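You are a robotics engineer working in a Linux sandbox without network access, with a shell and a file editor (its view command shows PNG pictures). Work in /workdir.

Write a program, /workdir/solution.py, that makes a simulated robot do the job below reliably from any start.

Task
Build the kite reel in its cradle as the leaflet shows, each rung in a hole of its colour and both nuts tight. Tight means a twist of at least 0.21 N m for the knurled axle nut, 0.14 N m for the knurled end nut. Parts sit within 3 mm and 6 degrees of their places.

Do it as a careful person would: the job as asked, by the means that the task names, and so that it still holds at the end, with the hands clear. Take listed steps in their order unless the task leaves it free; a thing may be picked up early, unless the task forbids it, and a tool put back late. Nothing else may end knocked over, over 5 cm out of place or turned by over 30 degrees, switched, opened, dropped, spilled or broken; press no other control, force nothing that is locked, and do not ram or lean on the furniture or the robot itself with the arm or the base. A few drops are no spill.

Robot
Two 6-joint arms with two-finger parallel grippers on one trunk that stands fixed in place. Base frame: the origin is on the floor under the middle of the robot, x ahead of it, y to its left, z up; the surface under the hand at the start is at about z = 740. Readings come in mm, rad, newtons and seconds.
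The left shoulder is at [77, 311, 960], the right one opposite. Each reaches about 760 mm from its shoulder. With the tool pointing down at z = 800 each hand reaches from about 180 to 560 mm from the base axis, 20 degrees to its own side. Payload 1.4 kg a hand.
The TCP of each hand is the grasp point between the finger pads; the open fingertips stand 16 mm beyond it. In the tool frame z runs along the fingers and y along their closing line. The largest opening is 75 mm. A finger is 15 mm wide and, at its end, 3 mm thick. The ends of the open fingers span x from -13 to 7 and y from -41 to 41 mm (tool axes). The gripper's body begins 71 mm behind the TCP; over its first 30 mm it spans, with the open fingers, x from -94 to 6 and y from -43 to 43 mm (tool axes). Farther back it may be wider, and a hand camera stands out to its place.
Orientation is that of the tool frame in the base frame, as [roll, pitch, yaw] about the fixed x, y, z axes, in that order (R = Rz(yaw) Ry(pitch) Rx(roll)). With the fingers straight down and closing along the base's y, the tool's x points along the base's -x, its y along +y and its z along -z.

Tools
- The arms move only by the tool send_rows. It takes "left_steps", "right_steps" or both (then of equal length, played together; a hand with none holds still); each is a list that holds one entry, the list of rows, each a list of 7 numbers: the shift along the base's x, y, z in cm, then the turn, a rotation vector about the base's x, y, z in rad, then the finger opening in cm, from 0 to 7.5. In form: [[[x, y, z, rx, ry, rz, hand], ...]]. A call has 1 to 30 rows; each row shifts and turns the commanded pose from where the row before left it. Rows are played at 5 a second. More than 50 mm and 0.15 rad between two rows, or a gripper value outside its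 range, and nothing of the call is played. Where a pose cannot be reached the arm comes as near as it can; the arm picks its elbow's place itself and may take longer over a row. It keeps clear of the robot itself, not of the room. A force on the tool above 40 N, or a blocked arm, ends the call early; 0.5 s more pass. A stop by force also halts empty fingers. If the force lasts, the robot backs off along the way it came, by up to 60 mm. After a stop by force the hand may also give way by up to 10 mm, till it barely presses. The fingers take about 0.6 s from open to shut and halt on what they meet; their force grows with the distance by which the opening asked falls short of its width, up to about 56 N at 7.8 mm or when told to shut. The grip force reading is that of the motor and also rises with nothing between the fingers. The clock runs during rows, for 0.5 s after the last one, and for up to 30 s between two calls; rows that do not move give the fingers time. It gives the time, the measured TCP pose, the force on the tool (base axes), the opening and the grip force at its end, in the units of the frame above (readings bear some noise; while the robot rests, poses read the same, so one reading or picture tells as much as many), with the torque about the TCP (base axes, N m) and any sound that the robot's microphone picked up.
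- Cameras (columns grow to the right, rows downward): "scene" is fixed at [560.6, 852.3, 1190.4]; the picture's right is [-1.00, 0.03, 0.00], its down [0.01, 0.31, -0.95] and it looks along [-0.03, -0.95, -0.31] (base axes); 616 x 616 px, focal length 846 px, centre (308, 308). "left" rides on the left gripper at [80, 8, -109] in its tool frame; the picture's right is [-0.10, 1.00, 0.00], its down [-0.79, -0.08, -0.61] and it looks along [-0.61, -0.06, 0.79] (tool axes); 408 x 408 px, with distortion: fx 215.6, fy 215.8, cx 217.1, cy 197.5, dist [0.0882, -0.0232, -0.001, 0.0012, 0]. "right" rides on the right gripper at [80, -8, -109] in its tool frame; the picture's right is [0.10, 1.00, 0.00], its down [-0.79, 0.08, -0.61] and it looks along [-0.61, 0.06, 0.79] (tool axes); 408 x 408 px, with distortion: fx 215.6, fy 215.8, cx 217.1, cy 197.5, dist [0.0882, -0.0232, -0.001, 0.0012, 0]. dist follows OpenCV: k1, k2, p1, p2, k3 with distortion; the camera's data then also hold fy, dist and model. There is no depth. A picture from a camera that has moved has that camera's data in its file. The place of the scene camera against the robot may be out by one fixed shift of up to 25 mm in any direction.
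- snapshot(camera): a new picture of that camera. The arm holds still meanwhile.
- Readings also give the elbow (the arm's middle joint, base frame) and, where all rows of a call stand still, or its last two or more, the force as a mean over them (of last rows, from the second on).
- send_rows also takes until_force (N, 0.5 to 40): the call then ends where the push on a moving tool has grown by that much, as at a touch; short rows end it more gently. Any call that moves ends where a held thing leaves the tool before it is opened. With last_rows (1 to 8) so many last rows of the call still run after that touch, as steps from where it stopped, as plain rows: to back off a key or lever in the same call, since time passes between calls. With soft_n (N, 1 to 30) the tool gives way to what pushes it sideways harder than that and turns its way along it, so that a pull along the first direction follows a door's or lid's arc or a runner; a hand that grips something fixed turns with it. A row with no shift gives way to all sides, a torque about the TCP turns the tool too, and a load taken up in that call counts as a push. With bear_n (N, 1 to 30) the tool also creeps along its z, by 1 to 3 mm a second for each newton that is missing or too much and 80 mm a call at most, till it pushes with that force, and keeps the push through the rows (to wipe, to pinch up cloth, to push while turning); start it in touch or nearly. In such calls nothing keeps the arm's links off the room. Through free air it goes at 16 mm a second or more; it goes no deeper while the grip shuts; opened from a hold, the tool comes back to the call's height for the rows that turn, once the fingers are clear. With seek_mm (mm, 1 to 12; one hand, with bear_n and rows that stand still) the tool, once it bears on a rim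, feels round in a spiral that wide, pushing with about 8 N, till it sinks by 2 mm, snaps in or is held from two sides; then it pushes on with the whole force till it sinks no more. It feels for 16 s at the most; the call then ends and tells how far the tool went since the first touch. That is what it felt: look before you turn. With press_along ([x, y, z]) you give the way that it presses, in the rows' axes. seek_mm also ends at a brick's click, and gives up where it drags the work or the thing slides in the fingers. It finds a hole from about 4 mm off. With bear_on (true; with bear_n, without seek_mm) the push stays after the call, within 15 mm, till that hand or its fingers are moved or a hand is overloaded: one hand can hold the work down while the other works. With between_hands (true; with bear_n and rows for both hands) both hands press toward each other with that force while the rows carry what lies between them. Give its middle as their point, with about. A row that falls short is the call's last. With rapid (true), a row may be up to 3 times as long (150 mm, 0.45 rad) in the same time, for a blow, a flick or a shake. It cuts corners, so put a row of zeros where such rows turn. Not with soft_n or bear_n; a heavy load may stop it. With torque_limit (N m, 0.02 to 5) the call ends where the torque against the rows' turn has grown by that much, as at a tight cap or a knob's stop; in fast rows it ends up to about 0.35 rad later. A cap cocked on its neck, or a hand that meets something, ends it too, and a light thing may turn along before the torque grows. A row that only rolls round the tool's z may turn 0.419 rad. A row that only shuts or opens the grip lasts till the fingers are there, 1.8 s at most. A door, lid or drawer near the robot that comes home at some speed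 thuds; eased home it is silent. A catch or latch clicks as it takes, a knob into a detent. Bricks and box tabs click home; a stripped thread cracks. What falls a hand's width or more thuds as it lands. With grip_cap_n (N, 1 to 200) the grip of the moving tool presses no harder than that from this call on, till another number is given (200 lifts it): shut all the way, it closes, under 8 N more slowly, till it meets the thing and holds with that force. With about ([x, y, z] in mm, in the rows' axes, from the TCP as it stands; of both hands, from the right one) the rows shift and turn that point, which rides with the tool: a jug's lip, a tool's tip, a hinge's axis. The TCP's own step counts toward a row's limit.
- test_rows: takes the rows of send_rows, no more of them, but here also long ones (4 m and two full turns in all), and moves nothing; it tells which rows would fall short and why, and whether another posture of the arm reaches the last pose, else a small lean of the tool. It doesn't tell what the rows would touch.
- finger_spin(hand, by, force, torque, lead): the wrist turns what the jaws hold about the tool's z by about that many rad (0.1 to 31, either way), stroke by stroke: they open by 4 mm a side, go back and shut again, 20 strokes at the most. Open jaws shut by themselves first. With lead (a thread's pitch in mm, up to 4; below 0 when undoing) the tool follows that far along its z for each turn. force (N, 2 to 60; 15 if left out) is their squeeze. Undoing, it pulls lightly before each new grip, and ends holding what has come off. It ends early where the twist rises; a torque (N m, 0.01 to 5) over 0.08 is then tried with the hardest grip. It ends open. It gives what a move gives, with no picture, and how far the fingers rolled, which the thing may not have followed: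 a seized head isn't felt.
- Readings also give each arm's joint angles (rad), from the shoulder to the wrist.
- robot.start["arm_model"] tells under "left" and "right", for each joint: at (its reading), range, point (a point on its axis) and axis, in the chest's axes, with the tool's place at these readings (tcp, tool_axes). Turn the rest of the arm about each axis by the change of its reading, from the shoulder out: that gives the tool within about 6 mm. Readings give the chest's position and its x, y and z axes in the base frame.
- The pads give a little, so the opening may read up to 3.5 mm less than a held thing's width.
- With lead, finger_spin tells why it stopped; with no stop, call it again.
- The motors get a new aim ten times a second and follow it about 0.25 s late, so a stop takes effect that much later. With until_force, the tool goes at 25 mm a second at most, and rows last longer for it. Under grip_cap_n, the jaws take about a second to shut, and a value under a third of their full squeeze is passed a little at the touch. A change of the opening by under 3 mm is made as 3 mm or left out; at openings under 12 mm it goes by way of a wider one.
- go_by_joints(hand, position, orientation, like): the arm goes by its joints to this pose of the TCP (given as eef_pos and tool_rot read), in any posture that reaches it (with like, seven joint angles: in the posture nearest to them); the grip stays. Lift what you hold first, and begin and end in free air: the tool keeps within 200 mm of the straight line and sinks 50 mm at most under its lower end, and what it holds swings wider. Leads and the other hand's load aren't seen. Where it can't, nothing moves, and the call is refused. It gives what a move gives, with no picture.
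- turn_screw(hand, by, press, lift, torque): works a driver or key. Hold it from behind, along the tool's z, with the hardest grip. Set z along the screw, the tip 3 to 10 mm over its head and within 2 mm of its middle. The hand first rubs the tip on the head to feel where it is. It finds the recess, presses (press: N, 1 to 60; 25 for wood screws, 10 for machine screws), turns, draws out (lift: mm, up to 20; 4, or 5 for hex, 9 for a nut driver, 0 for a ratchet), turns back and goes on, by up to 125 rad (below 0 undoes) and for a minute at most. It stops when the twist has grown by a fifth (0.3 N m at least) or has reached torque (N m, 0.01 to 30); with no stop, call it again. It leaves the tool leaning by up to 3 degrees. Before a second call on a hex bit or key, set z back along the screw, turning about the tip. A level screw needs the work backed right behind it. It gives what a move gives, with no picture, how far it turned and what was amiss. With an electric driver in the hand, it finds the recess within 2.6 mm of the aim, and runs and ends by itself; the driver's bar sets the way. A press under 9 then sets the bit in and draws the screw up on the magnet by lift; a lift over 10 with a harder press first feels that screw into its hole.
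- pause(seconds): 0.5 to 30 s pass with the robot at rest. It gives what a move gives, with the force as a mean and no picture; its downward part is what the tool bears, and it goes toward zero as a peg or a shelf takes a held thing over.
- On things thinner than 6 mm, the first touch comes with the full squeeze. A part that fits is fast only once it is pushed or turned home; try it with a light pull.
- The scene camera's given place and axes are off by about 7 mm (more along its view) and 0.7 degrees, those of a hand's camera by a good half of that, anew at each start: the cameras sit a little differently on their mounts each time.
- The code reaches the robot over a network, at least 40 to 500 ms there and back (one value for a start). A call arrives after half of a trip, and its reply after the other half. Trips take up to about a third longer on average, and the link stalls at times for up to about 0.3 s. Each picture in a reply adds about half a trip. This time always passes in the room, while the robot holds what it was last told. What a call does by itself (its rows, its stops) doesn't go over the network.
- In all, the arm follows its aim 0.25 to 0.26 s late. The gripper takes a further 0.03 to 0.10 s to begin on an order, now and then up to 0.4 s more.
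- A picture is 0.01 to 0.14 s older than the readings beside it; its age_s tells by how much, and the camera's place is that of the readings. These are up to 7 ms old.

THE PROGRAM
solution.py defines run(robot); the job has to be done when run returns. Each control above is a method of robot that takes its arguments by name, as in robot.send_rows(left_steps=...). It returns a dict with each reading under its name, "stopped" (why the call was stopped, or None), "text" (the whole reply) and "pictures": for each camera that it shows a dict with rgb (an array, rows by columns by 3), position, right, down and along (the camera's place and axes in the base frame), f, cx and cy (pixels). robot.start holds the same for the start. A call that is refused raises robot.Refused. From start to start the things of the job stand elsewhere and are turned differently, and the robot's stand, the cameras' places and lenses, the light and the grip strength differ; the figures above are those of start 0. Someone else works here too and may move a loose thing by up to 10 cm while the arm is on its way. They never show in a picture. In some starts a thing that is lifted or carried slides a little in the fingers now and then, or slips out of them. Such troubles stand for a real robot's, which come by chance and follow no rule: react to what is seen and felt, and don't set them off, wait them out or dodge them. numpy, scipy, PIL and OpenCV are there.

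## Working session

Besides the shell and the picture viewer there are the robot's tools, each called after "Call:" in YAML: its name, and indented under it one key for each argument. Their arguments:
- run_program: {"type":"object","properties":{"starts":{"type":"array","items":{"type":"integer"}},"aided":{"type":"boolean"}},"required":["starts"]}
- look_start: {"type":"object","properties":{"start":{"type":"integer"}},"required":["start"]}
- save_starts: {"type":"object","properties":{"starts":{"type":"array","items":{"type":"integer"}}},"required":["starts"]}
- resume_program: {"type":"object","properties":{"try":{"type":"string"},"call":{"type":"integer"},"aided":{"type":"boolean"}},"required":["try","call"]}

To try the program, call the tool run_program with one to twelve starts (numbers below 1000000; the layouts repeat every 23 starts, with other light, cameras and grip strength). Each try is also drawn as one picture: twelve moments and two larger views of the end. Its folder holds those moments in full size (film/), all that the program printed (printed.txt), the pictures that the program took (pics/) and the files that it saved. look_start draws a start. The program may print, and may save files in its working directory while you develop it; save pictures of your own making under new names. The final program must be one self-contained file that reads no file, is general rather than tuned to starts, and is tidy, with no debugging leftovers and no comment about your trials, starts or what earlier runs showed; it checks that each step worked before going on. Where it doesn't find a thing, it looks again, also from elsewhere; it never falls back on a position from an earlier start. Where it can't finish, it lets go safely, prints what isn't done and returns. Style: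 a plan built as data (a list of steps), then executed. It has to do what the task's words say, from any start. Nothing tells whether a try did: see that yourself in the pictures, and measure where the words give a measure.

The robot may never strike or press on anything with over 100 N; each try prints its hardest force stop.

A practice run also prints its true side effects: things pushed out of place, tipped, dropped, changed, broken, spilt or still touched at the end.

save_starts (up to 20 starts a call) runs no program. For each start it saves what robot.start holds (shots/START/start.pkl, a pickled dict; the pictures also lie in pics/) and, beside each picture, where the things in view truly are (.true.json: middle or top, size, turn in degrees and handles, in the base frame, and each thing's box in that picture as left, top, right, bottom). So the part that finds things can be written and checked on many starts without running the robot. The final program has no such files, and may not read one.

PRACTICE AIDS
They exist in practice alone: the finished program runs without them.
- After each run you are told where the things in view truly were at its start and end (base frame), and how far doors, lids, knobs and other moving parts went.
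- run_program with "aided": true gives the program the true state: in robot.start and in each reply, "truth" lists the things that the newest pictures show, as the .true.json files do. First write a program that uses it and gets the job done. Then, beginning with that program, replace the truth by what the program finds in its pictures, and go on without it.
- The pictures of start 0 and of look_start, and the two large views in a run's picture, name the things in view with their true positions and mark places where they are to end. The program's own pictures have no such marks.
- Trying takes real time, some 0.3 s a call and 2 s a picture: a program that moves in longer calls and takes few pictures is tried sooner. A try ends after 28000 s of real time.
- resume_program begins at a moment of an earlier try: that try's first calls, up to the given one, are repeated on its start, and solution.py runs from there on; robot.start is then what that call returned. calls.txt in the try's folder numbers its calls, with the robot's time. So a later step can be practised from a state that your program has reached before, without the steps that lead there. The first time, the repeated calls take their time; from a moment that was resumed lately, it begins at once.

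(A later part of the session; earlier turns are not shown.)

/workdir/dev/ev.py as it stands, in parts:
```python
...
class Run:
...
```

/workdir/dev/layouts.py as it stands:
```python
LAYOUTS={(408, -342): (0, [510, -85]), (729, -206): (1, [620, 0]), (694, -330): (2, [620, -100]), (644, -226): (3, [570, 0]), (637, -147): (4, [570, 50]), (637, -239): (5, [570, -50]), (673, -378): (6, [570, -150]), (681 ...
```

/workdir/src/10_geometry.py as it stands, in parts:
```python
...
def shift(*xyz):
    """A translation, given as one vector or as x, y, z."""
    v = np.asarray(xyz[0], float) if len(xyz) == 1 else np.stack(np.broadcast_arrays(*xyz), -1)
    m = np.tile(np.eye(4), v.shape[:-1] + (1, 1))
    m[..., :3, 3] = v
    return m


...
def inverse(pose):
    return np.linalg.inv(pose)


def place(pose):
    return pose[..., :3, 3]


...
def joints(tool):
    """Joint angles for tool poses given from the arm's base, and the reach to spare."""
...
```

```bash
cd /workdir; cat src/75_handling.py src/80_plan.py src/90_run.py dev/harness.py; cat dev/ev.py
```

```text
# ----------------------------------------------------------------------------
# Taking parts and putting them in
# ----------------------------------------------------------------------------
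CLEAR_OF_ENTRY = 7.0


def go_to(shop, arm, tool, without=None):
    q, possible = arm.model.solve(tool, spare=0.0)
    if not possible:
        raise Trouble(f"the {arm.hand} arm cannot reach that far")
    arm.travel(q, shop.cloud(arm, without))


def recheck(shop, part, views, spread):
    """Corrects a part's pose by new views; false if it isn't there."""
    subject = Subject(part.kind.drums, part.pose, spread, shop.screens(part))
    fit_poses(views, [subject], slide=9)
    there = agreement(subject) > 0.3
    part.pose = subject.pose if there else part.pose
    return there


def take(shop, choice):
    """Grips a part, looking at it on the way, and lifts it."""
    arm, part, kind = choice.arm, choice.part, choice.part.kind
    spread = leeway(2.5, 1.0, 0.5, 1.0 * (kind is CHEEK) + 1e-3) if tilt_of(part.pose) < 0.1 else leeway(2.5, 2.5, 5)
    level = np.eye(4) if tilt_of(part.pose) < 0.1 else None
    arm.set_fingers(choice.opening)
    go_to(shop, arm, drawn(part.pose @ choice.grip, *HOVER), part)
    tool, views = part.pose @ choice.grip, []
    for _ in range(3):
        views.insert(0, arm.look())
        before = place(part.pose)
        if not recheck(shop, part, views[:1] + views[1:][-1:], spread):
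            arm.slide(drawn(tool, *HOVER))
            raise Lost(f"the {kind.name} is no longer where it was")
        tool = shift((place(part.pose) - before) * [1, 1, level is None]) @ tool
        if len(views) > 1 and norm(place(arm.tool) - place(tool)) < 2.0:
            break
        arm.sync()
        if len(views) == 1:
            arm.slide(drawn(tool, 0, 8))
        arm.settle(tool, step=6, within=1.2)
    arm.set_fingers(0, grip_cap_n=kind.squeeze)
    if not -4.0 < arm.gap - kind.width < 3.0:
        arm.set_fingers(choice.opening)
        arm.slide(drawn(tool, *HOVER))
        raise Lost(f"the fingers did not close on the {kind.name}")
    arm.load, arm.grasp = part, inverse(arm.tool) @ part.pose
    arm.grasp[1, 3] = 0.0
    arm.slide(drawn(arm.aimed, 0, 32), step=7)


def watch(shop, arm, mark):
    """Brings the other arm's camera to see the load and the mark under it, across this arm's line of sight."""
    watcher, kind = shop.other(arm), arm.load.kind
    skin = kind.skin[kind.skin[:, 2] < 25 - kind.height / 2]
    rim = carry(arm.tool @ arm.grasp, skin[norm(skin[:, :2], axis=1) > 0.55 * min(kind.drums[0].radius, 16)][::5])
    below = mark + circle(6, count=6)
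    middle = (mark + place(arm.tool @ arm.grasp)) / 2
    watcher.set_fingers(0)
    q = watcher.viewpoints(middle + np.r_[np.eye(3), -np.eye(3)] * max(35, kind.radius), (160, 290),
                           rad([30, 48] if kind is CHEEK else [10, 35]), watcher.bearing(mark) + rad([-70, 70]), roll=0.3, count=6000)
    eyes = place(watcher.model.tool(q) @ watcher.model.mount)
    screens = [solid.at(arm.tool) for solid in hand_solids(arm.hand, arm.gap)] + shop.screens()[:-1]
    screens = [solid for solid in screens if solid.distance(mark) < 150]
    seen = [1 - np.mean([np.any([solid.hides(eyes, point, 1.0) for solid in screens], 0) for point in points], 0) for points in (rim, below)]
    rays, own = unit((eyes - mark) * [1, 1, 0]), unit((place(arm.tool @ arm.model.mount) - mark) * [1, 1, 0])
    merit = seen[0] * (seen[1] + 0.1) * np.abs(np.cross(rays, own)[:, 2]) / norm(eyes - mark, axis=1)
    cloud = shop.cloud(watcher)
    for batch in np.array_split(q[np.argsort(-merit)], len(q) // 100 + 1) if len(q) else ():
        free = batch[watcher.clearance(batch, cloud) > 27]
        if len(free):
            return watcher.travel(free[0], cloud)
    raise Trouble(f"the {watcher.hand} camera finds no place to watch from")


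def seated(arm, seat):
    """The tool's pose, near its present one, that stands the load upright on the seat."""
    kind, held = arm.load.kind, arm.tool @ arm.grasp
    swing = np.cross(held[:3, 2], [0, 0, 1])
    swing = unit(swing) * max(tilt_of(held) - rad(1.2), 0)
    swing[2] = ((yaw_of(seat) - yaw_of(held) + np.pi / 8) % (np.pi / 4) - np.pi / 8) * (kind is CHEEK)
    tool, foot = nudge(np.r_[0, 0, 0, swing]) @ arm.tool, shift(0, 0, -kind.height / 2)
    return shift(place(seat @ foot) - place(tool @ arm.grasp @ foot)) @ tool


def line_up(shop, arm, seat, offset):
    """Hovers the load over its entry as both cameras see it; returns the seat's pose as they see it."""
    kind, reel = arm.load.kind, shop.disc
    for tries_left in range(5, -1, -1):
        views = [arm.look(), shop.other(arm).look()]
        screens = shop.screens() + views[0].own_hand
        held = Subject(kind.drums, arm.tool @ arm.grasp, leeway(3, 3, 3, 2 * (kind is CHEEK) + 1e-3), screens)
        marks = Subject(seat.marks, reel, leeway(2.5, 1.5, 0.1, 2 * (seat.marks is RINGS) + 1e-3), screens)
        fit_poses(views, [held, marks], slide=9)
        if agreement(held) < 0.2:
            raise Trouble(f"the {kind.name} does not show in the fingers")
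        arm.grasp, reel = inverse(arm.tool) @ held.pose, marks.pose
        pose = shift(offset) @ reel @ inverse(shop.disc) @ seat.pose
        hover = drawn(seated(arm, pose), 0, seat.rise + CLEAR_OF_ENTRY)
        miss = place(hover @ arm.grasp @ shift(0, 0, -kind.height / 2)) - place(held.pose @ shift(0, 0, -kind.height / 2))
        if not tries_left or (norm(miss[:2]) < 1.1 - 0.1 * tries_left and norm(rotation_between(hover, arm.tool)) < rad(2)):
            return pose
        arm.sync()
        arm.slide(drawn(hover, 0, 5), step=6)
        arm.sync()
        arm.slide(hover, step=3, hold=1)


def lower(arm, goal, rise):
    """Lowers the load toward the goal, feeling for a catch; returns how far short it stays."""
    arm.sync()
    height, drift = arm.tool[2, 3] - goal[2, 3], np.zeros(3)
    while (left := arm.tool[2, 3] - goal[2, 3]) > 0.3 and left - height < (3.5 if left > rise - 12 else 5.0):
        height -= 3.0 if left > rise - 12 else np.clip(left - 10, 3.0, 14.0)
        arm.slide(shift(drift + [0, 0, height]) @ goal, step=5)
        drift = np.clip(drift + 0.5 * (place(goal) - place(arm.tool)) * [1, 1, 0], -3, 3)
    arm.slide(drawn(arm.aimed, 0, max(left - height, 0)))
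    return left


def let_go(arm, pose):
    """Opens the fingers on a part that rests at the pose, and draws them away."""
    part, arm.load = arm.load, None
    part.pose = pose
    arm.set_fingers(min(part.kind.width + 12, 75))
    arm.sync()
    arm.slide(drawn(arm.tool, *RETREAT), hold=1)
    return part


def put(shop, arm, seat):
    """Carries the load to its seat on the reel, lowers it in and lets go."""
    kind = arm.load.kind
    tools, cost = seating_costs(arm, kind, inverse(arm.grasp), seat, shop.cloud(arm))
    cost[np.arange(len(cost)) % (len(cost) // kind.turns) > 0] = np.inf
    if np.isinf(cost.min()):
        raise Trouble(f"the {kind.name} cannot be seated from this grip")
    release = release_height(kind, inverse(arm.grasp))
    hover = drawn(tools[cost.argmin()], 0, seat.rise + CLEAR_OF_ENTRY - release)
    go_to(shop, arm, drawn(hover, 0, 10 if arm.model.solve(drawn(hover, 0, 10))[1] else 3))
    arm.slide(hover, step=4, hold=1)
    watch(shop, arm, place(seat.pose) + [0, 0, seat.rise - kind.height / 2])
    for attempt in range(8):
        pose = line_up(shop, arm, seat, circle(1.0 * (attempt > 1), count=6)[5 * attempt % 6])
        goal = drawn(seated(arm, pose), 0, release)
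        left = lower(arm, goal, seat.rise - release)
        for wiggle in (2.5, -2.5, 5, -5, 8, -8):
            if 2.5 < left < seat.rise - release - 12:
                arm.slide(drawn(arm.aimed, 0, 5))
                left = lower(arm, pose @ turn(Z, rad(wiggle)) @ inverse(pose) @ goal, seat.rise - release)
        if left < 2.5:
            return let_go(arm, pose)
        arm.slide(drawn(goal, 0, seat.rise - release + CLEAR_OF_ENTRY + 4), step=8)
        arm.sync()
        arm.slide(drawn(goal, 0, seat.rise - release + CLEAR_OF_ENTRY), step=3, hold=1)
    raise Trouble(f"the {kind.name} does not go in")


def sits(shop, arm, part):
    """Whether the arm's camera sees the part upright at the height it should have."""
    seen = Part(part.kind, part.pose)
    subject = Subject(part.kind.drums, part.pose, leeway(1.0, 3, 2), shop.screens(part))
    fit_poses([arm.look()], [subject])
    return agreement(subject) > 0.25 and abs(subject.pose[2, 3] - seen.pose[2, 3]) < 3 and tilt_of(subject.pose) < rad(6)


def tighten(shop, nut, thread):
    """Turns a nut down its thread, stroke by stroke, till the twist is well over what is asked."""
    arm, stroke = choose_strokes(shop, nut, thread.travel)
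    if arm is None:
        raise Trouble(f"no arm can turn the {nut.kind.name}")
    opening, middle = nut.kind.width + 10, len(stroke) // 2
    advance = thread.pitch * (len(stroke) - 1) / len(HEADINGS)
    arm.set_fingers(opening)
    go_to(shop, arm, drawn(stroke[middle], *HOVER), nut)
    arm.settle(stroke[middle], step=8)
    back, twists, sunk = stroke[middle::-1], [], 0.0
    while len(twists) < 8 + 1.6 * thread.travel / advance:
        sink = np.minimum(sunk + np.linspace(0, advance, len(stroke)), thread.travel)
        poses = [*drawn(back, 0, -sunk), *(shift(0, 0, -sink) @ stroke)]
        arm.play(arm.model.solve(np.array(poses))[0], [opening] * len(back) + [0] * len(stroke), hold=2, grip_cap_n=thread.squeeze)
        if abs(arm.gap - nut.kind.width) > 4:
            break
        twists.append(arm.moment[2])
        back, sunk = stroke[::-1], sink[-1]
        if len(twists) > 5 and min(twists[-2:]) > np.median(twists[:-2]) + thread.twist:
            break
    tight = len(twists) > 5 and min(twists[-2:]) > np.median(twists[:-2]) + thread.twist
    arm.set_fingers(opening)
    arm.play(arm.model.solve(drawn(back[:middle + 1], 0, -sunk))[0])
    arm.slide(drawn(arm.aimed, *RETREAT), hold=1)
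    nut.pose = shift(0, 0, -sunk) @ nut.pose
    return tight


def set_down(shop, arm):
    """Puts the load on a bare spot of the bench nearby: a rung on its side, other parts upright."""
    kind, cloud = arm.load.kind, shop.cloud(arm)
    stance = turn(Z, -yaw_of(inverse(arm.grasp)) + np.pi)
    stance = turn(Y, np.pi / 2) @ stance if kind in RUNGS.values() else stance
    grip = stance @ inverse(arm.grasp)
    height = max(lowest(kind, stance), 1.5 - carry(grip, np.vstack([s.corners for s in arm.solids()[:2]]))[:, 2].min())
    spots, room = GRID[::5, ::5].reshape(-1, 3) + [0, 0, height - 8], shop.bench.room[::5, ::5].ravel()
    for part in shop.standing():
        room = np.minimum(room, norm((spots - place(part.pose))[:, :2], axis=1) - part.kind.radius)
    out = norm((spots - place(arm.model.base))[:, :2], axis=1)
    remote = norm(spots - place(arm.tool), axis=1) + 3 * np.maximum(kind.radius + 35 - room, 0) + 2 * np.maximum(out - 620, 0)
    remote[(room < kind.radius + 12) | (norm((spots - place(shop.disc))[:, :2], axis=1) > 400)] = np.inf
    for spot in spots[np.argsort(remote)[:min(40, np.isfinite(remote).sum())]]:
        tools = shift(spot) @ HEADINGS @ grip
        cost = strain(arm, way_down(tools, 10), cloud, kind.width + 12)
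        if cost.min() < 12:
            tool = tools[cost.argmin()]
            go_to(shop, arm, drawn(tool, 0, 20))
            arm.settle(drawn(tool, 0, 10))
            lower(arm, tool, 20)
            part = let_go(arm, tool @ arm.grasp)
            part.pose[2, 3] = BENCH + lowest(kind, part.pose)
            return part
    raise Trouble(f"there is no room to set the {kind.name} down")


# ----------------------------------------------------------------------------
# The plan
# ----------------------------------------------------------------------------
@dataclass
class Fit:
    """Puts a part on the axle or into a hole, its middle at that height over the bottom cheek."""
    kind: Kind
    height: float
    hole: int = None

    def __str__(self):
        return f"fit the {self.kind.name}" + ("" if self.hole is None else f" in hole {self.hole}")

    def seat(self, disc):
        if self.hole is None:
            return Seat(disc @ shift(0, 0, self.height), AXLE_TOP - DISC_TOP + self.kind.height / 2 - self.height, AXLE)
        return Seat(disc @ shift(HOLES[self.hole] + [0, 0, self.height]), self.kind.height / 2 - self.height, RINGS)

    def do(self, shop):
        parts = [part for part in shop.parts if part.kind is self.kind and not part.fitted]
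        if not parts:
            raise Lost(f"no {self.kind.name} is to be seen")
        seat = self.seat(shop.disc)
        choice = choose(shop, parts, seat, shop.arms)
        if choice.arm is None:
            raise Trouble(f"no arm can bring the {self.kind.name} to its place")
        shop.park(shop.other(choice.arm))
        take(shop, choice)
        part = put(shop, choice.arm, seat)
        part.fitted = sits(shop, choice.arm, part)
        shop.park(shop.other(choice.arm))
        shop.park(choice.arm)
        if not part.fitted:
            raise Lost(f"the {self.kind.name} does not sit in its place")


@dataclass
class Tighten:
    """Turns a nut down its thread by that travel, till it takes that twist from fingers with that squeeze."""
    kind: Kind
    pitch: float
    travel: float
    twist: float
    squeeze: float

    def __str__(self):
        return f"tighten the {self.kind.name}"

    def do(self, shop):
        nut = next(part for part in shop.parts if part.kind is self.kind)
        tight = tighten(shop, nut, self)
        for arm in shop.arms:
            shop.park(arm)
        if not tight:
            raise Trouble(f"the {self.kind.name} does not get tight")


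def make_plan(disc):
    """The leaflet's steps. The far holes come first, as the hand has to pass over the near ones."""
    holes = np.argsort(-carry(disc, HOLES)[:, 0])
    return [
        Fit(HUB, 25.0),
        *(Fit(RUNGS[HOLE_COLOURS[hole]], 24.3, hole) for hole in holes),
        Fit(CHEEK, 61.0),
        Fit(STEEL, 74.3),
        Fit(AXLE_NUT, 90.3),
        Tighten(AXLE_NUT, pitch=1.25, travel=7.0, twist=0.25, squeeze=40),
        Fit(GUARD, 92.8),
        Fit(SLEEVE, 130.3),
        Fit(NYLON, 167.3),
        Fit(END_NUT, 186.3),
        Tighten(END_NUT, pitch=1.0, travel=6.0, twist=0.17, squeeze=30),
    ]


def stand_down(shop):
    """Sets down what is held and parks both arms."""
    for arm in sorted(shop.arms, key=lambda arm: arm.load is not None):
        if arm.load and arm.gap < 0.5 * arm.load.kind.width:
            arm.load = None
        if arm.load:
            set_down(shop, arm)
        shop.park(arm)


def carry_out(shop, step):
    for tries_left in range(4, -1, -1):
        try:
            return step.do(shop)
        except Trouble as trouble:
            if not tries_left:
                raise
            print(f"Trying again to {step}: {trouble}.")
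        stand_down(shop)
        shop.survey_again()


def run(robot):
    shop, to_do = Workshop(robot), ["find the reel and its parts"]
    try:
        for arm in shop.arms:
            shop.park(arm)
        for arm in shop.arms:
            shop.calibrate_arm(arm)
        shop.take_stock()
        to_do = make_plan(shop.disc)
        while to_do:
            carry_out(shop, to_do[0])
            del to_do[0]
        print("The reel is built.")
    except (Trouble, robot.Refused) as trouble:
        print(f"Stopped, as {trouble}. Not done: {'; '.join(map(str, to_do))}.")
        stand_down(shop)


# ---- dev harness (not part of the final program) ----
import pickle as _pk, time as _tm, traceback as _tb, os as _os, json as _js, sys as _sys, copy as _cp, functools as _ft
_EV = []; _CK = {}; _R = [None]
class _Rec:
    def __init__(s, robot, n=0):
        s._r = robot; s.start = robot.start; s.Refused = robot.Refused; s.log = {n: ('start', {}, s.strip(robot.start))}; s.n = n
    def strip(s, rep):
        d = {k: v for k, v in rep.items() if k != 'text' or rep.get('stopped') or 'icrophone' in v or 'ound' in v}
        if 'pictures' in d: d['pictures'] = {c: dict(p, rgb=cv2.imencode('.png', np.asarray(p['rgb']))[1]) for c, p in d['pictures'].items()}
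        return d
    def __getattr__(s, name):
        if name.startswith('__'): raise AttributeError(name)
        def call(**kw):
            rep = getattr(s._r, name)(**kw); s.n += 1
            s.log[s.n] = (name, kw, s.strip(rep))
            if 'text' in s.log[s.n][2]: _ev('text', text=rep['text'])
            return rep
        return call
def _ev(what, **kw): _EV.append(dict(kw, what=what, n=_R[0].n))
def _name(drums):
    return 'rings' if drums is RINGS else 'axle' if drums is AXLE else next((k.name for k in KIT if k.drums is drums), '?')
def _wrap(owner, name, after):
    f = owner[name] if isinstance(owner, dict) else getattr(owner, name)
    @_ft.wraps(f)
    def g(*a, **k):
        n0 = _R[0].n if _R[0] else 0
        try: r = f(*a, **k)
        except Exception as e:
            _ev('raise', fn=name, text=repr(e), n0=n0); raise
        after(r, n0, *a, **k); return r
    if isinstance(owner, dict): owner[name] = g
    else: setattr(owner, name, g)
def _looked(v, n0, arm): v.n = _R[0].n; _ev('view', hand=arm.hand, gap=v.gap, slack=v.slack)
_wrap(Arm, 'look', _looked)
_fit = fit_poses
def fit_poses(views, subjects, slide=6, anchored=True):
    before = [s.pose for s in subjects]; _fit(views, subjects, slide, anchored)
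    if anchored: _ev('fit', fn=_sys._getframe(1).f_code.co_name, views=[v.n for v in views], slide=slide, subjects=[
        dict(name=_name(s.drums), before=b, pose=s.pose, spread=s.spread, support=s.support, score=agreement(s), screens=[(x.corners.astype('f4'), x.faces.astype('f4')) for x in s.screens]) for s, b in zip(subjects, before)])
_G = globals()
_wrap(_G, 'lower', lambda r, n0, arm, goal, rise: _ev('lower', left=r, n0=n0, goal=goal, rise=rise, hand=arm.hand))
_wrap(_G, 'take', lambda r, n0, shop, c: _ev('take', n0=n0, hand=c.arm.hand, name=c.part.kind.name, gap=c.arm.gap, grasp=c.arm.grasp, cost=c.cost, pose=c.part.pose, grip=c.grip))
_wrap(_G, 'sits', lambda r, n0, *a: _ev('sits', ok=r))
_wrap(_G, 'tighten', lambda r, n0, *a: _ev('tighten', ok=r, n0=n0))
_wrap(_G, 'watch', lambda r, n0, *a: _ev('watch', n0=n0))
_wrap(_G, 'put', lambda r, n0, *a: _ev('put', n0=n0))
_wrap(_G, 'set_down', lambda r, n0, *a: _ev('set_down', n0=n0))
_wrap(Workshop, 'take_stock', lambda r, n0, shop: _ev('stock', n0=n0, parts=[(p.kind.name, p.pose, p.fitted) for p in shop.parts], missing=[k.name for k in shop.missing()]))
def _state(shop):
    return dict(disc=shop.disc, bench=vars(shop.bench), parts=[(p.kind.name, p.pose, p.fitted) for p in shop.parts],
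                arms={a.hand: dict(errors=a.model.errors, wood=a.model.wood, mount=a.model.read_mount, slack=a.slack, opening=a.opening) for a in shop.arms})
def _restore(robot, st):
    shop = Workshop.__new__(Workshop); shop.arms = []; shop.views = []; shop.disc = st['disc']
    shop.bench = BenchMap.__new__(BenchMap); vars(shop.bench).update(st['bench'])
    shop.parts = [Part({k.name: k for k in KIT}[n], p, fitted=f) for n, p, f in st['parts']]
    for h in ('right', 'left'):
        a = Arm.__new__(Arm); d = st['arms'][h]; a.robot, a.hand, a.model, a.load, a.grasp, a.slack, a.opening = robot, h, ArmModel(h), None, None, d['slack'], d['opening']
        a.model.read_mount, a.model.wood = d['mount'], d['wood']; a.model.set(d['errors']); a.note(robot.start); a.sync(); shop.arms.append(a)
    return shop
_carry_out = carry_out; _CFG = {}
class _Stop(Exception): pass
def carry_out(shop, step):
    k = [str(s) for s in make_plan(shop.disc)].index(str(step))
    _CK[k] = (_R[0].n, _state(shop)); _ev('step', k=k, name=str(step))
    if k >= _CFG.get('until', 99): raise _Stop()
    if k in _CFG.get('skip', ()): return
    if _CFG.get('once'): 
        try: return step.do(shop)
        except Trouble as e: print('TROUBLE', step, e); raise _Stop()
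    return _carry_out(shop, step)
_run = run
def run(robot):
    _CFG.update(_js.load(open('/workdir/dev/cfg.json'))); t = _tm.process_time()
    try:
        if 'resume' in _CFG:
            n, st = _pk.load(open('/workdir/runs/%s/ckpt.pkl' % _CFG['resume'], 'rb'))[_CFG['from']]
            _R[0] = rec = _Rec(robot, n); shop = _restore(rec, st)
            if 'exec' in _CFG: exec(open(_CFG['exec']).read(), dict(_G, shop=shop, robot=rec))
            for step in make_plan(shop.disc)[_CFG['from']:]: carry_out(shop, step)
        else:
            _R[0] = rec = _Rec(robot); _run(rec)
    except _Stop: pass
    except Exception: print(_tb.format_exc()[-900:])
    print('calls', rec.n, 'cpu %.0f' % (_tm.process_time() - t), 'last step', max(_CK, default=None))
    _pk.dump(rec.log, open('log.pkl', 'wb')); _pk.dump(_EV, open('ev.pkl', 'wb')); _pk.dump(_CK, open('ckpt.pkl', 'wb'))
import glob,pickle,sys,time,os,json
for f in sorted(glob.glob('/workdir/src/[0-9]*.py')): exec(compile(open(f).read(),f,'exec'))
np.set_printoptions(linewidth=220,suppress=True,precision=1)
from PIL import Image, ImageDraw
exec(open('/workdir/dev/layouts.py').read())
KN={k.name:k for k in KIT}
TN={'knurled axle nut':'axle nut','knurled end nut':'end nut'}
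class Fake:
    def __init__(s,start): s.start=start
class Run:
    def __init__(s,name):
        d=glob.glob(f'/workdir/runs/{name}*')[0]; s.name=os.path.basename(d); s.start=int(s.name.split('start')[1].split('_')[0])
        s.log=pickle.load(open(d+'/log.pkl','rb')); s.ev=pickle.load(open(d+'/ev.pkl','rb')); s.ck=pickle.load(open(d+'/ckpt.pkl','rb'))
        s.st=s.ck[min(s.ck)][1]; s.disc=s.st['disc']; s.model={}
        for h,a in s.st['arms'].items():
            m=s.model[h]=ArmModel(h); m.read_mount,m.wood=a['mount'],a['wood']; m.set(a['errors'])
        s.vinfo={e['n']:e for e in s.ev if e['what']=='view'}
        lay=s.start%23; xy=[v[1] for v in LAYOUTS.values() if v[0]==lay][0]
        t=shift(xy[0],xy[1],DISC_TOP)@turn(Z,rad(-45) if lay==0 else 0); t=t@turn(Z,np.round(rotation_between(t,s.disc)[2]/(np.pi/2))*np.pi/2)
        s.G=s.disc@inverse(t)
    def view(s,n):
        i=s.vinfo[n]; p=dict(s.log[n][2]['pictures'][i['hand']]); p['rgb']=cv2.imdecode(p['rgb'],1)
        v=View(p,s.model[i['hand']],i['hand'],i['gap'],i['slack']); v.rgb=p['rgb']; v.n=n; v.truth=s.log[n][2].get('truth') or []; return v
    def truth(s,ns,name,near):
        T=[t for n in ns for t in s.log[n][2].get('truth') or [] if TN.get(t['name'],t['name'])==name]
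        if not T: return None
        t=min(T,key=lambda t:norm(carry(s.G,np.array([t['centre']],float))[0]-near)); return dict(t,at=carry(s.G,np.array([t['centre']],float))[0])
    def subjects(s,e,after=False):
        return [Subject({'rings':RINGS,'axle':AXLE}.get(u['name']) or KN[u['name']].drums,u['pose' if after else 'before'],u['spread'],[Solid(c,f.astype(float)) for c,f in u['screens']]) for u in e['subjects']]
    def tool(s,n,h):
        while h+'_eef_pos' not in s.log[n][2]: n-=1
        r=s.log[n][2]; T=shift(r[h+'_eef_pos']); T[:3,:3]=Rotation.from_euler('xyz',r[h+'_tool_rot']).as_matrix(); m=s.model[h]; return m.tool(m.true_joints(T))
    def crops(s,e,half=60,size=300,subjects=None):
        S=subjects or s.subjects(e,True); ims=[]
        for n in e['views']:
            v=s.view(n); marks=[(v.project(carry(u.pose,Trace(v,u.drums,u.pose,[*u.screens,*(b for o in S if o is not u for b in o.solids)]).points)),c) for u,c in zip(S,[(255,0,255),(0,255,255)])]
            ims.append(crop(v,v.project(place(S[0].pose)-[0,0,10]),half,marks,size,'%s %d'%(s.name[9:],n)))
        return ims
def crop(v,centre,half,marks=(),size=300,label='',gamma=0.75):
    c=np.round(centre).astype(int); k=size/(2*half)
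    im=Image.fromarray(v.rgb).crop((c[0]-half,c[1]-half,c[0]+half,c[1]+half)).resize((size,size),Image.BICUBIC).point(lambda x:int(255*(x/255)**gamma)); d=ImageDraw.Draw(im)
    for P,col in marks:
        for p in (np.reshape(P,(-1,2))+0.5-c+half)*k: d.rectangle([p[0]-.5,p[1]-.5,p[0]+.5,p[1]+.5],fill=col)
    d.text((2,2),label,fill=(255,255,0)); return im
def sheet(ims,cols,out='/tmp/m.png'):
    w,h=ims[0].size; S=Image.new('RGB',(w*cols,h*((len(ims)+cols-1)//cols)))
    for i,m in enumerate(ims): S.paste(m,(w*(i%cols),h*(i//cols)))
    S.save(out)
def f1(v): return '('+','.join('%.1f'%x for x in v)+')'
def show(r,k0=0,k1=99,detail=True):
    k=-1; line=''
    for e in r.ev:
        w=e['what']
        if w=='step':
            k=e['k']
            if line: print(line)
            line='%d@%d %s:'%(k,e['n'],e['name'].replace('fit the ','')) if k0<=k<=k1 else ''
        if not k0<=k<=k1: continue
        if w=='fit':
            u=e['subjects'][0]; t=r.truth(e['views'],u['name'],place(u['pose']))
            if e['fn']=='line_up':
                m=e['subjects'][1]; loc=place(inverse(m['pose'])@u['pose']@shift(0,0,-KN[u['name']].height/2))[:2]
                tgt=HOLES[norm(HOLES[:,:2]-loc,axis=1).argmin(),:2] if m['name']=='rings' else 0
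                line+=' L%.2f/%.2f m%.1f t%.0f'%(u['score'],m['score'],norm(loc-tgt),np.degrees(tilt_of(u['pose'])))+('/%d'%t['tilt'] if t else '')+(' e'+f1(place(u['pose'])-t['at']) if t and detail else '')
            else: line+=' %s%.2f'%(e['fn'][0].upper(),u['score'])+(f1(place(u['pose'])-t['at']) if t and detail else '')+(' dz%.1f t%.0f'%(u['pose'][2,3]-u['before'][2,3],np.degrees(tilt_of(u['pose']))) if e['fn']=='sits' else '')
        elif w=='take': line+=' |%s gap%.1f|'%(e['hand'][0],e['gap'])
        elif w=='lower': line+=' LOW%.1f'%e['left']
        elif w=='raise': line+=' !!%s@%d:%s'%(e['fn'],e['n'],e['text'][:70])
        elif w=='text': line+=' TEXT@%d[%s]'%(e['n'],' '.join(l for l in e['text'].split('\n') if 'ound' in l or 'icrophone' in l or 'stopped' in l)[:110])
        elif w=='stock': line+=' STOCK@%d%s'%(e['n'],e['missing'])
        elif w in('set_down','drag'): line+=' %s@%d'%(w.upper(),e['n'])
    if line: print(line)
if __name__=='__main__':
    a=sys.argv; show(Run(a[1]),int(a[2]) if len(a)>2 else 0,int(a[3]) if len(a)>3 else 99,len(a)<=4)
```

```bash
cd /workdir; python dev/ev.py 021_start31 0 99 brief | cut -c1-420; ls runs | tail -8; ls runs/021_start31; sed -n 1,3p runs/021_start31/calls.txt
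```

```text
0@67 hub tube: R0.63 R0.60 |l gap20.8| L0.67/0.45 m4.1 t1/0 L0.66/0.42 m2.0 t1/0 L0.64/0.41 m0.6 t0/0 LOW85.4 LOW-1.1 S0.63 dz-1.0 t0
1@120 red rung in hole 6: R0.57 R0.60 |r gap13.1| L0.68/0.14 m3.7 t1/1 L0.63/0.55 m2.2 t1/1 L0.64/0.38 m1.0 t1/1 L0.64/0.00 m1.5 t1/1 L0.63/0.00 m2.4 t0/0 L0.59/0.00 m2.3 t1/1 LOW7.5 L0.59/0.10 m1.9 t2/1 L0.64/0.00 m0.5 t1/1 LOW-0.9 S0.65 dz1.3 t0
2@180 green rung in hole 7: R0.57 R0.58 |l gap12.8| L0.57/0.74 m1.7 t1/1 L0.63/0.76 m0.7 t1/1 LOW4.5 L0.63/0.75 m1.2 t1/1 L0.63/0.71 m0.8 t1/1 L0.63/0.00 m0.7 t1/1 LOW5.9 L0.63/0.43 m1.2 t2/2 L0.60/0.00 m0.4 t1/1 LOW4.5 L0.59/0.39 m1.2 t3/3 L0.59/0.00 m1.7 t2/1 L0.60/0.00 m0.2 t1/0 L0.57/0.00 m2.1 t0/0 L0.54/0.00 m1.1 t0/1 L0.58/0.00 m1.5 t1/1 LOW4.7 L0.59/0.68 m2.2 t1/1 L0.63/0.69 m1.7 t1/1 L0.62/0.70 m1.4 t1/1 LOW-
3@294 green rung in hole 5: R0.59 R0.62 R0.61 |r gap12.8| L0.64/0.26 m2.3 t2/1 L0.61/0.65 m0.6 t2/1 LOW-0.7 S0.69 dz1.0 t1
4@330 red rung in hole 0: R0.65 R0.65 |l gap12.8| L0.61/0.44 m1.1 t1/0 L0.60/0.71 m1.9 t0/0 L0.61/0.00 m2.8 t1/0 L0.59/0.00 m0.4 t1/0 LOW5.3 L0.62/0.74 m2.3 t5/5 L0.60/0.69 m1.6 t1/1 L0.62/0.00 m2.0 t2/1 L0.58/0.00 m0.7 t2/1 LOW0.1 S0.63 dz1.2 t1
5@392 red rung in hole 4: R0.61 R0.71 |r gap12.8| L0.58/0.81 m0.5 t1/1 LOW5.0 L0.59/0.80 m3.7 t3/5 L0.59/0.66 m1.3 t0/3 L0.60/0.00 m2.0 t2/3 L0.62/0.00 m1.0 t0/2 L0.58/0.00 m1.3 t1/2 L0.61/0.00 m1.4 t0/2 LOW-0.1 S0.65 dz1.5 t0
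6@450 green rung in hole 1: R0.61 R0.63 R0.64 |r gap12.8| L0.63/0.65 m2.6 t1/1 L0.65/0.69 m0.6 t1/1 LOW4.4 L0.61/0.65 m2.7 t2/3 L0.62/0.67 m0.4 t1/2 LOW-0.5 S0.62 dz0.1 t1
7@499 green rung in hole 3: R0.59 R0.58 R0.59 |l gap12.8| L0.58/0.82 m3.0 t1/0 L0.62/0.83 m0.9 t0/0 L0.60/0.82 m1.2 t0/0 L0.60/0.81 m0.7 t0/0 LOW0.1 S0.57 dz1.0 t1
8@539 red rung in hole 2: R0.60 R0.63 |l gap12.8| L0.59/0.79 m1.4 t1/1 L0.64/0.81 m0.7 t1/1 L0.64/0.81 m0.6 t1/1 LOW4.8 L0.62/0.80 m0.8 t2/3 L0.63/0.79 m0.3 t1/2 LOW-0.5 S0.51 dz-0.5 t0
9@588 top cheek: R0.69 R0.48 |r gap30.1| L0.50/0.38 m1.3 t0/0 L0.50/0.41 m2.9 t0/0 L0.50/0.40 m0.3 t1/1 LOW131.4 L0.50/0.43 m0.8 t1/1 L0.49/0.38 m0.4 t1/1 LOW14.8 LOW3.1 LOW2.9 LOW3.5 LOW7.8 LOW10.0 LOW10.2 L0.46/0.40 m0.3 t3/3 L0.47/0.40 m1.8 t1/1 L0.46/0.44 m5.7 t1/1 L0.46/0.46 m0.8 t1/1 LOW127.8 L0.47/0.45 m9.4 t2/1 L0.47/0.50 m2.0 t1/1 L0.46/0.53 m1.0 t1/1 LOW-1.7 S0.58 dz-1.3 t0
10@730 steel washer: R0.49 R0.62 R0.61 |r gap26.2| L0.60/0.49 m2.9 t1/3 L0.59/0.51 m2.4 t3/3 L0.55/0.47 m0.9 t1/3 LOW107.3 L0.60/0.55 m1.3 t3/3 L0.62/0.57 m1.6 t1/2 L0.62/0.53 m2.3 t1/2 L0.65/0.45 m1.5 t1/2 L0.62/0.49 m0.9 t1/2 LOW10.4 LOW0.3 S0.40 dz1.2 t1
11@804 axle nut: R0.40 R0.49 |r gap29.1| L0.50/0.44 m4.4 t1/1 L0.54/0.34 m1.1 t3/1 L0.42/0.44 m1.0 t3/2 L0.53/0.48 m2.5 t2/4 L0.45/0.47 m3.5 t2/3 L0.48/0.46 m1.3 t1/2 LOW95.8 L0.45/0.37 m0.9 t1/2 L0.51/0.37 m1.0 t4/2 L0.45/0.41 m0.2 t3/5 L0.52/0.47 m1.4 t3/7 L0.49/0.42 m0.3 t0/5 LOW-0.4 S0.45 dz-1.3 t5
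12@883 tighten the axle nut: TEXT@955[stopped in row 28 (left hand): the held thing left the tool; the commanded pose is now the measured one] !!tighten@955:Trouble('the left arm was stopped: stopped in row 28 (left hand): the 
020_start29
020_start31
020_start32
020_start34
020_start36
020_start37
021_start31
021_start35
calls.txt
ckpt.pkl
ev.pkl
film
film.png
log.pkl
pics
printed.txt
solution.py
1 3.0 s send_rows
2 4.8 s send_rows
3 7.8 s send_rows
```

View /workdir/start0/pics/000_scene.png

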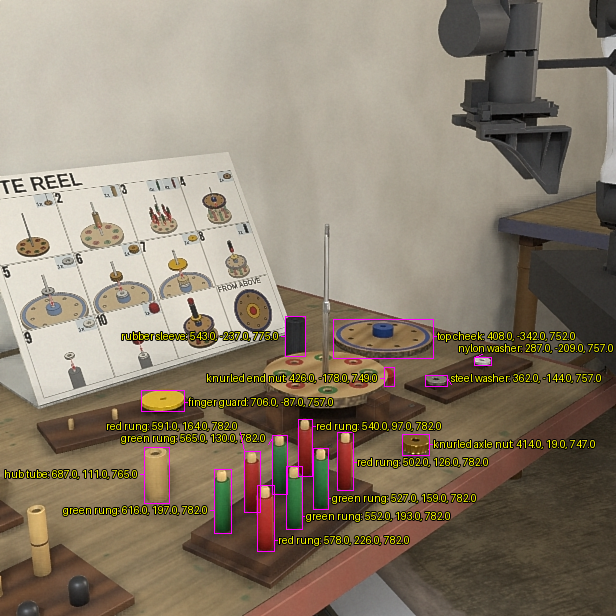

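```bash
cd /workdir; cat > /tmp/j.py <<'EOF'
__name__='x'; exec(open('/workdir/dev/ev.py').read())
def pose(r,h):
    T=shift(r[h+'_eef_pos']); T[:3,:3]=Rotation.from_euler('xyz',r[h+'_tool_rot']).as_matrix(); return T
def series(r,h):
    m=r.model[h]; J=lambda T: joints(inverse(m.read_base)@T)[0]
    C=pose(r.log[0][2],h); out=[]
    for n in sorted(r.log)[1:]:
        name,kw,rep=r.log[n]
        if name!='send_rows' or h+'_steps' not in kw: continue
        qs=[J(C)]
        for row in kw[h+'_steps'][0]:
            C=C.copy(); C[:3,3]+=10*np.array(row[:3]); C[:3,:3]=Rotation.from_rotvec(row[3:6]).as_matrix()@C[:3,:3]; qs.append(J(C))
        M=pose(rep,h)
        out.append(dict(n=n,qs=np.array(qs),q=J(M),qr=np.array(rep[h+'_joint angles']),C=C,M=M,gap=rep[h+'_finger_gap'],rows=np.array(kw[h+'_steps'][0])))
        if rep['stopped']: C=M
    return out
if __name__=='x' and len(sys.argv)>1:
    r=Run(sys.argv[1]); S=series(r,sys.argv[2]); a,b=int(sys.argv[3]),int(sys.argv[4])
    np.set_printoptions(precision=2,formatter={'float':lambda x:'%6.2f'%x})
    for p,s in zip(S,S[1:]):
        if a<=s['n']<=b: print(s['n'],len(s['rows']),'dcmd',np.degrees(s['qs'][-1]-s['qs'][0]),'err',np.degrees(s['q']-s['qs'][-1]),'xyz',place(s['M'])-place(s['C']))
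EOF
python /tmp/j.py 021_start31 left 180 250
```

```text
181 1 dcmd [  0.00   0.00   0.00   0.00   0.00   0.00] err [  0.14  -0.32   0.56  -0.55   0.08  -0.26] xyz [  0.12   0.11  -1.29]
182 19 dcmd [ -3.59  18.91  49.62 -109.30   1.67   1.41] err [  0.11   0.54   0.20  -0.80   0.02   0.16] xyz [ -0.00   0.76  -1.86]
184 4 dcmd [ -0.05  15.65  -3.52 -12.41   0.08  -0.52] err [ -0.07   0.41   0.15  -0.44  -0.09   0.37] xyz [ -0.85   0.08  -1.94]
185 3 dcmd [  0.35   2.56   0.04  -2.77   0.09  -0.22] err [ -0.10   0.06   0.01   0.11  -0.14   0.26] xyz [ -0.60   0.00  -0.81]
187 1 dcmd [  0.00   0.00   0.00   0.00   0.00   0.00] err [ -0.16   0.11   0.05  -0.14  -0.06   0.15] xyz [ -0.30  -0.80  -0.51]
188 5 dcmd [ -0.00  -9.21  -0.90  10.11  -0.00   0.00] err [ -0.20   0.66   0.18  -0.82  -0.09   0.12] xyz [ -0.38  -0.98  -2.61]
189 20 dcmd [-11.37  31.35 -65.92  39.85  28.21  19.63] err [  0.05  -0.01   0.19  -0.32  -0.21  -0.18] xyz [  0.41   0.84  -0.51]
190 5 dcmd [ -0.17   1.30   0.62  -1.78   0.18   0.36] err [  0.03   0.12  -0.27   0.32  -0.19  -0.29] xyz [  0.42   0.56  -0.39]
195 1 dcmd [  0.37  -0.58  -0.01   0.67   0.15   0.14] err [ -0.05   0.54  -0.35   0.00  -0.13  -0.15] xyz [  0.68  -0.38  -3.16]
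196 2 dcmd [  0.08   0.11   0.38  -0.51  -0.06  -0.14] err [  0.08   0.45  -0.44   0.36   0.09   0.05] xyz [  0.44   0.47  -2.43]
199 1 dcmd [  0.02   0.46  -0.08  -0.36   0.02   0.02] err [  0.05   0.08  -0.18   0.38   0.06   0.11] xyz [ -0.22   0.46  -0.51]
200 1 dcmd [  0.00   0.39   0.04  -0.43   0.00   0.00] err [  0.02   0.13  -0.21   0.34   0.04   0.09] xyz [ -0.16   0.21  -0.82]
201 1 dcmd [  0.00   0.35   0.12  -0.47   0.00   0.00] err [  0.02   0.13  -0.25   0.34   0.12   0.04] xyz [ -0.14  -0.08  -0.52]
202 1 dcmd [  0.02   0.34   0.15  -0.48   0.01   0.01] err [  0.08   0.25  -0.34   0.50   0.19   0.14] xyz [ -0.18   0.49  -1.42]
203 1 dcmd [ -0.00   0.36   0.10  -0.46  -0.00  -0.00] err [  0.08   0.14  -0.37   0.40   0.44   0.05] xyz [  0.03  -0.36   0.28]
204 1 dcmd [  0.04   0.32   0.18  -0.48   0.03   0.03] err [  0.09  -0.11  -0.09  -0.28   0.72  -0.02] xyz [  0.70  -1.22   2.99]
205 1 dcmd [  0.00  -0.62  -0.25   0.87   0.00   0.00] err [  0.06   0.43  -0.22  -0.30   0.64   0.10] xyz [  0.39  -1.11  -1.55]
206 2 dcmd [ -0.24  -1.78  -0.71   2.47  -0.04  -0.04] err [  0.11   0.45  -0.17  -0.14   0.40   0.09] xyz [  0.22   0.09  -2.70]
207 3 dcmd [ -0.04   0.42  -0.03  -0.17  -0.31  -0.04] err [  0.22   0.16  -0.12  -0.02   0.58   0.11] xyz [  0.31   0.71  -0.28]
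210 1 dcmd [ -0.14  -0.05  -0.53   0.56  -0.05  -0.04] err [  0.19   0.19   0.11  -0.58   0.59   0.10] xyz [  0.63   0.27  -0.68]
211 3 dcmd [  0.21   0.49   0.07  -0.27  -0.01   0.01] err [  0.04  -0.01  -0.06  -0.04   0.20   0.09] xyz [  0.30  -0.20   0.72]
214 1 dcmd [ -0.14  -0.31  -0.34   0.63  -0.07  -0.06] err [  0.07   0.25   0.15  -0.58   0.23   0.14] xyz [  0.47   0.05  -1.81]
215 2 dcmd [ -0.03   0.26   0.09  -0.29  -0.03  -0.05] err [  0.04   0.23   0.05  -0.48   0.20   0.14] xyz [  0.65  -0.21  -1.23]
218 1 dcmd [ -0.04   0.44  -0.05  -0.40  -0.03  -0.03] err [  0.05   0.06   0.22  -0.48   0.21   0.14] xyz [  0.18  -0.02  -0.61]
219 1 dcmd [ -0.00   0.38   0.07  -0.44  -0.00  -0.00] err [  0.00   0.00   0.29  -0.51   0.16   0.14] xyz [ -0.07  -0.33  -0.41]
220 1 dcmd [  0.02   0.37   0.07  -0.44   0.01   0.01] err [ -0.05   0.17   0.03  -0.30   0.13   0.17] xyz [  0.08  -0.83  -1.02]
221 1 dcmd [  0.22   0.33   0.16  -0.47   0.03   0.03] err [ -0.03   0.18  -0.02  -0.32   0.30   0.16] xyz [  0.18  -1.07  -0.62]
222 1 dcmd [  0.03   0.32   0.17  -0.48   0.02   0.02] err [ -0.08  -0.16   0.15  -0.53   0.57  -0.05] xyz [ -0.09  -2.44   2.38]
223 1 dcmd [  0.00  -0.40  -0.17   0.58   0.00   0.00] err [ -0.01   0.31  -0.20  -0.30   0.55  -0.12] xyz [  0.31  -1.73  -0.52]
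224 2 dcmd [ -0.26  -1.61  -0.66   2.24  -0.06  -0.06] err [ -0.00   0.31   0.04  -0.40  -0.06  -0.06] xyz [  0.47  -0.02  -2.36]
225 2 dcmd [  0.22   0.33   0.27  -0.75   0.26   0.20] err [ -0.11   0.15  -0.36   0.46  -0.29  -0.22] xyz [  0.03  -0.46  -0.58]
228 1 dcmd [ -0.34  -0.63   0.68  -0.74  -0.16  -0.18] err [  0.07   0.41  -0.34   0.45  -0.00   0.23] xyz [  0.02   0.92  -2.95]
229 2 dcmd [ -0.18   0.27   0.29  -0.82  -0.30  -0.45] err [  0.16   0.24  -0.47   0.42   0.28   0.37] xyz [  1.01   0.90  -0.21]
232 1 dcmd [ -0.06   0.28   0.25  -0.55  -0.05  -0.04] err [  0.17   0.15  -0.25   0.46   0.35   0.46] xyz [ -0.03   1.17  -0.78]
233 1 dcmd [ -0.00   0.44  -0.04  -0.39  -0.00  -0.00] err [  0.13  -0.01  -0.02   0.36   0.29   0.36] xyz [ -0.66   1.01  -0.48]
234 1 dcmd [  0.02   0.44  -0.06  -0.38   0.01   0.01] err [  0.22  -0.03  -0.03   0.34   0.47   0.47] xyz [ -0.44   1.40   0.01]
235 1 dcmd [  0.22   0.39   0.03  -0.41   0.04   0.03] err [  0.02   0.03  -0.03   0.35   0.03   0.22] xyz [ -0.77   0.46  -1.00]
236 1 dcmd [ -0.01   0.36   0.11  -0.47  -0.01  -0.01] err [  0.04  -0.07  -0.15   0.34   0.14   0.05] xyz [ -0.13   0.07   0.90]
237 1 dcmd [  0.01   0.29   0.24  -0.52   0.01   0.01] err [  0.05  -0.29  -0.10   0.04   0.35  -0.08] xyz [  0.64  -0.60   3.71]
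238 1 dcmd [  0.00  -0.45  -0.17   0.62   0.00   0.00] err [ -0.02   0.05   0.08  -0.54   0.24  -0.15] xyz [  0.53  -1.10   0.58]
239 2 dcmd [ -0.24  -1.96  -0.37   2.32  -0.05  -0.05] err [  0.01   0.24   0.14  -0.26   0.18   0.01] xyz [ -0.64  -0.23  -2.53]
240 2 dcmd [  0.33   0.42  -0.38   0.01   0.10   0.36] err [ -0.09   0.18  -0.12  -0.23   0.04  -0.28] xyz [  0.35  -1.28  -0.44]
243 2 dcmd [  0.47  -1.18   3.17  -3.97   0.99  -0.64] err [  0.06   0.53  -0.21  -0.07  -0.01  -0.01] xyz [  0.46   0.52  -3.66]
244 2 dcmd [ -0.33   0.23   0.35  -0.99   0.04  -0.27] err [  0.03   0.28  -0.42   0.44  -0.08   0.11] xyz [  0.64   0.45  -1.27]
247 1 dcmd [ -0.01  -0.35   0.40  -0.64   0.15  -0.27] err [  0.07   0.31  -0.25   0.38  -0.11   0.14] xyz [  0.14   1.10  -2.50]
248 3 dcmd [ -0.01   0.54   0.09  -0.76   0.03  -0.03] err [  0.05   0.12  -0.17   0.11  -0.16  -0.03] xyz [  0.72   0.71  -0.52]
```

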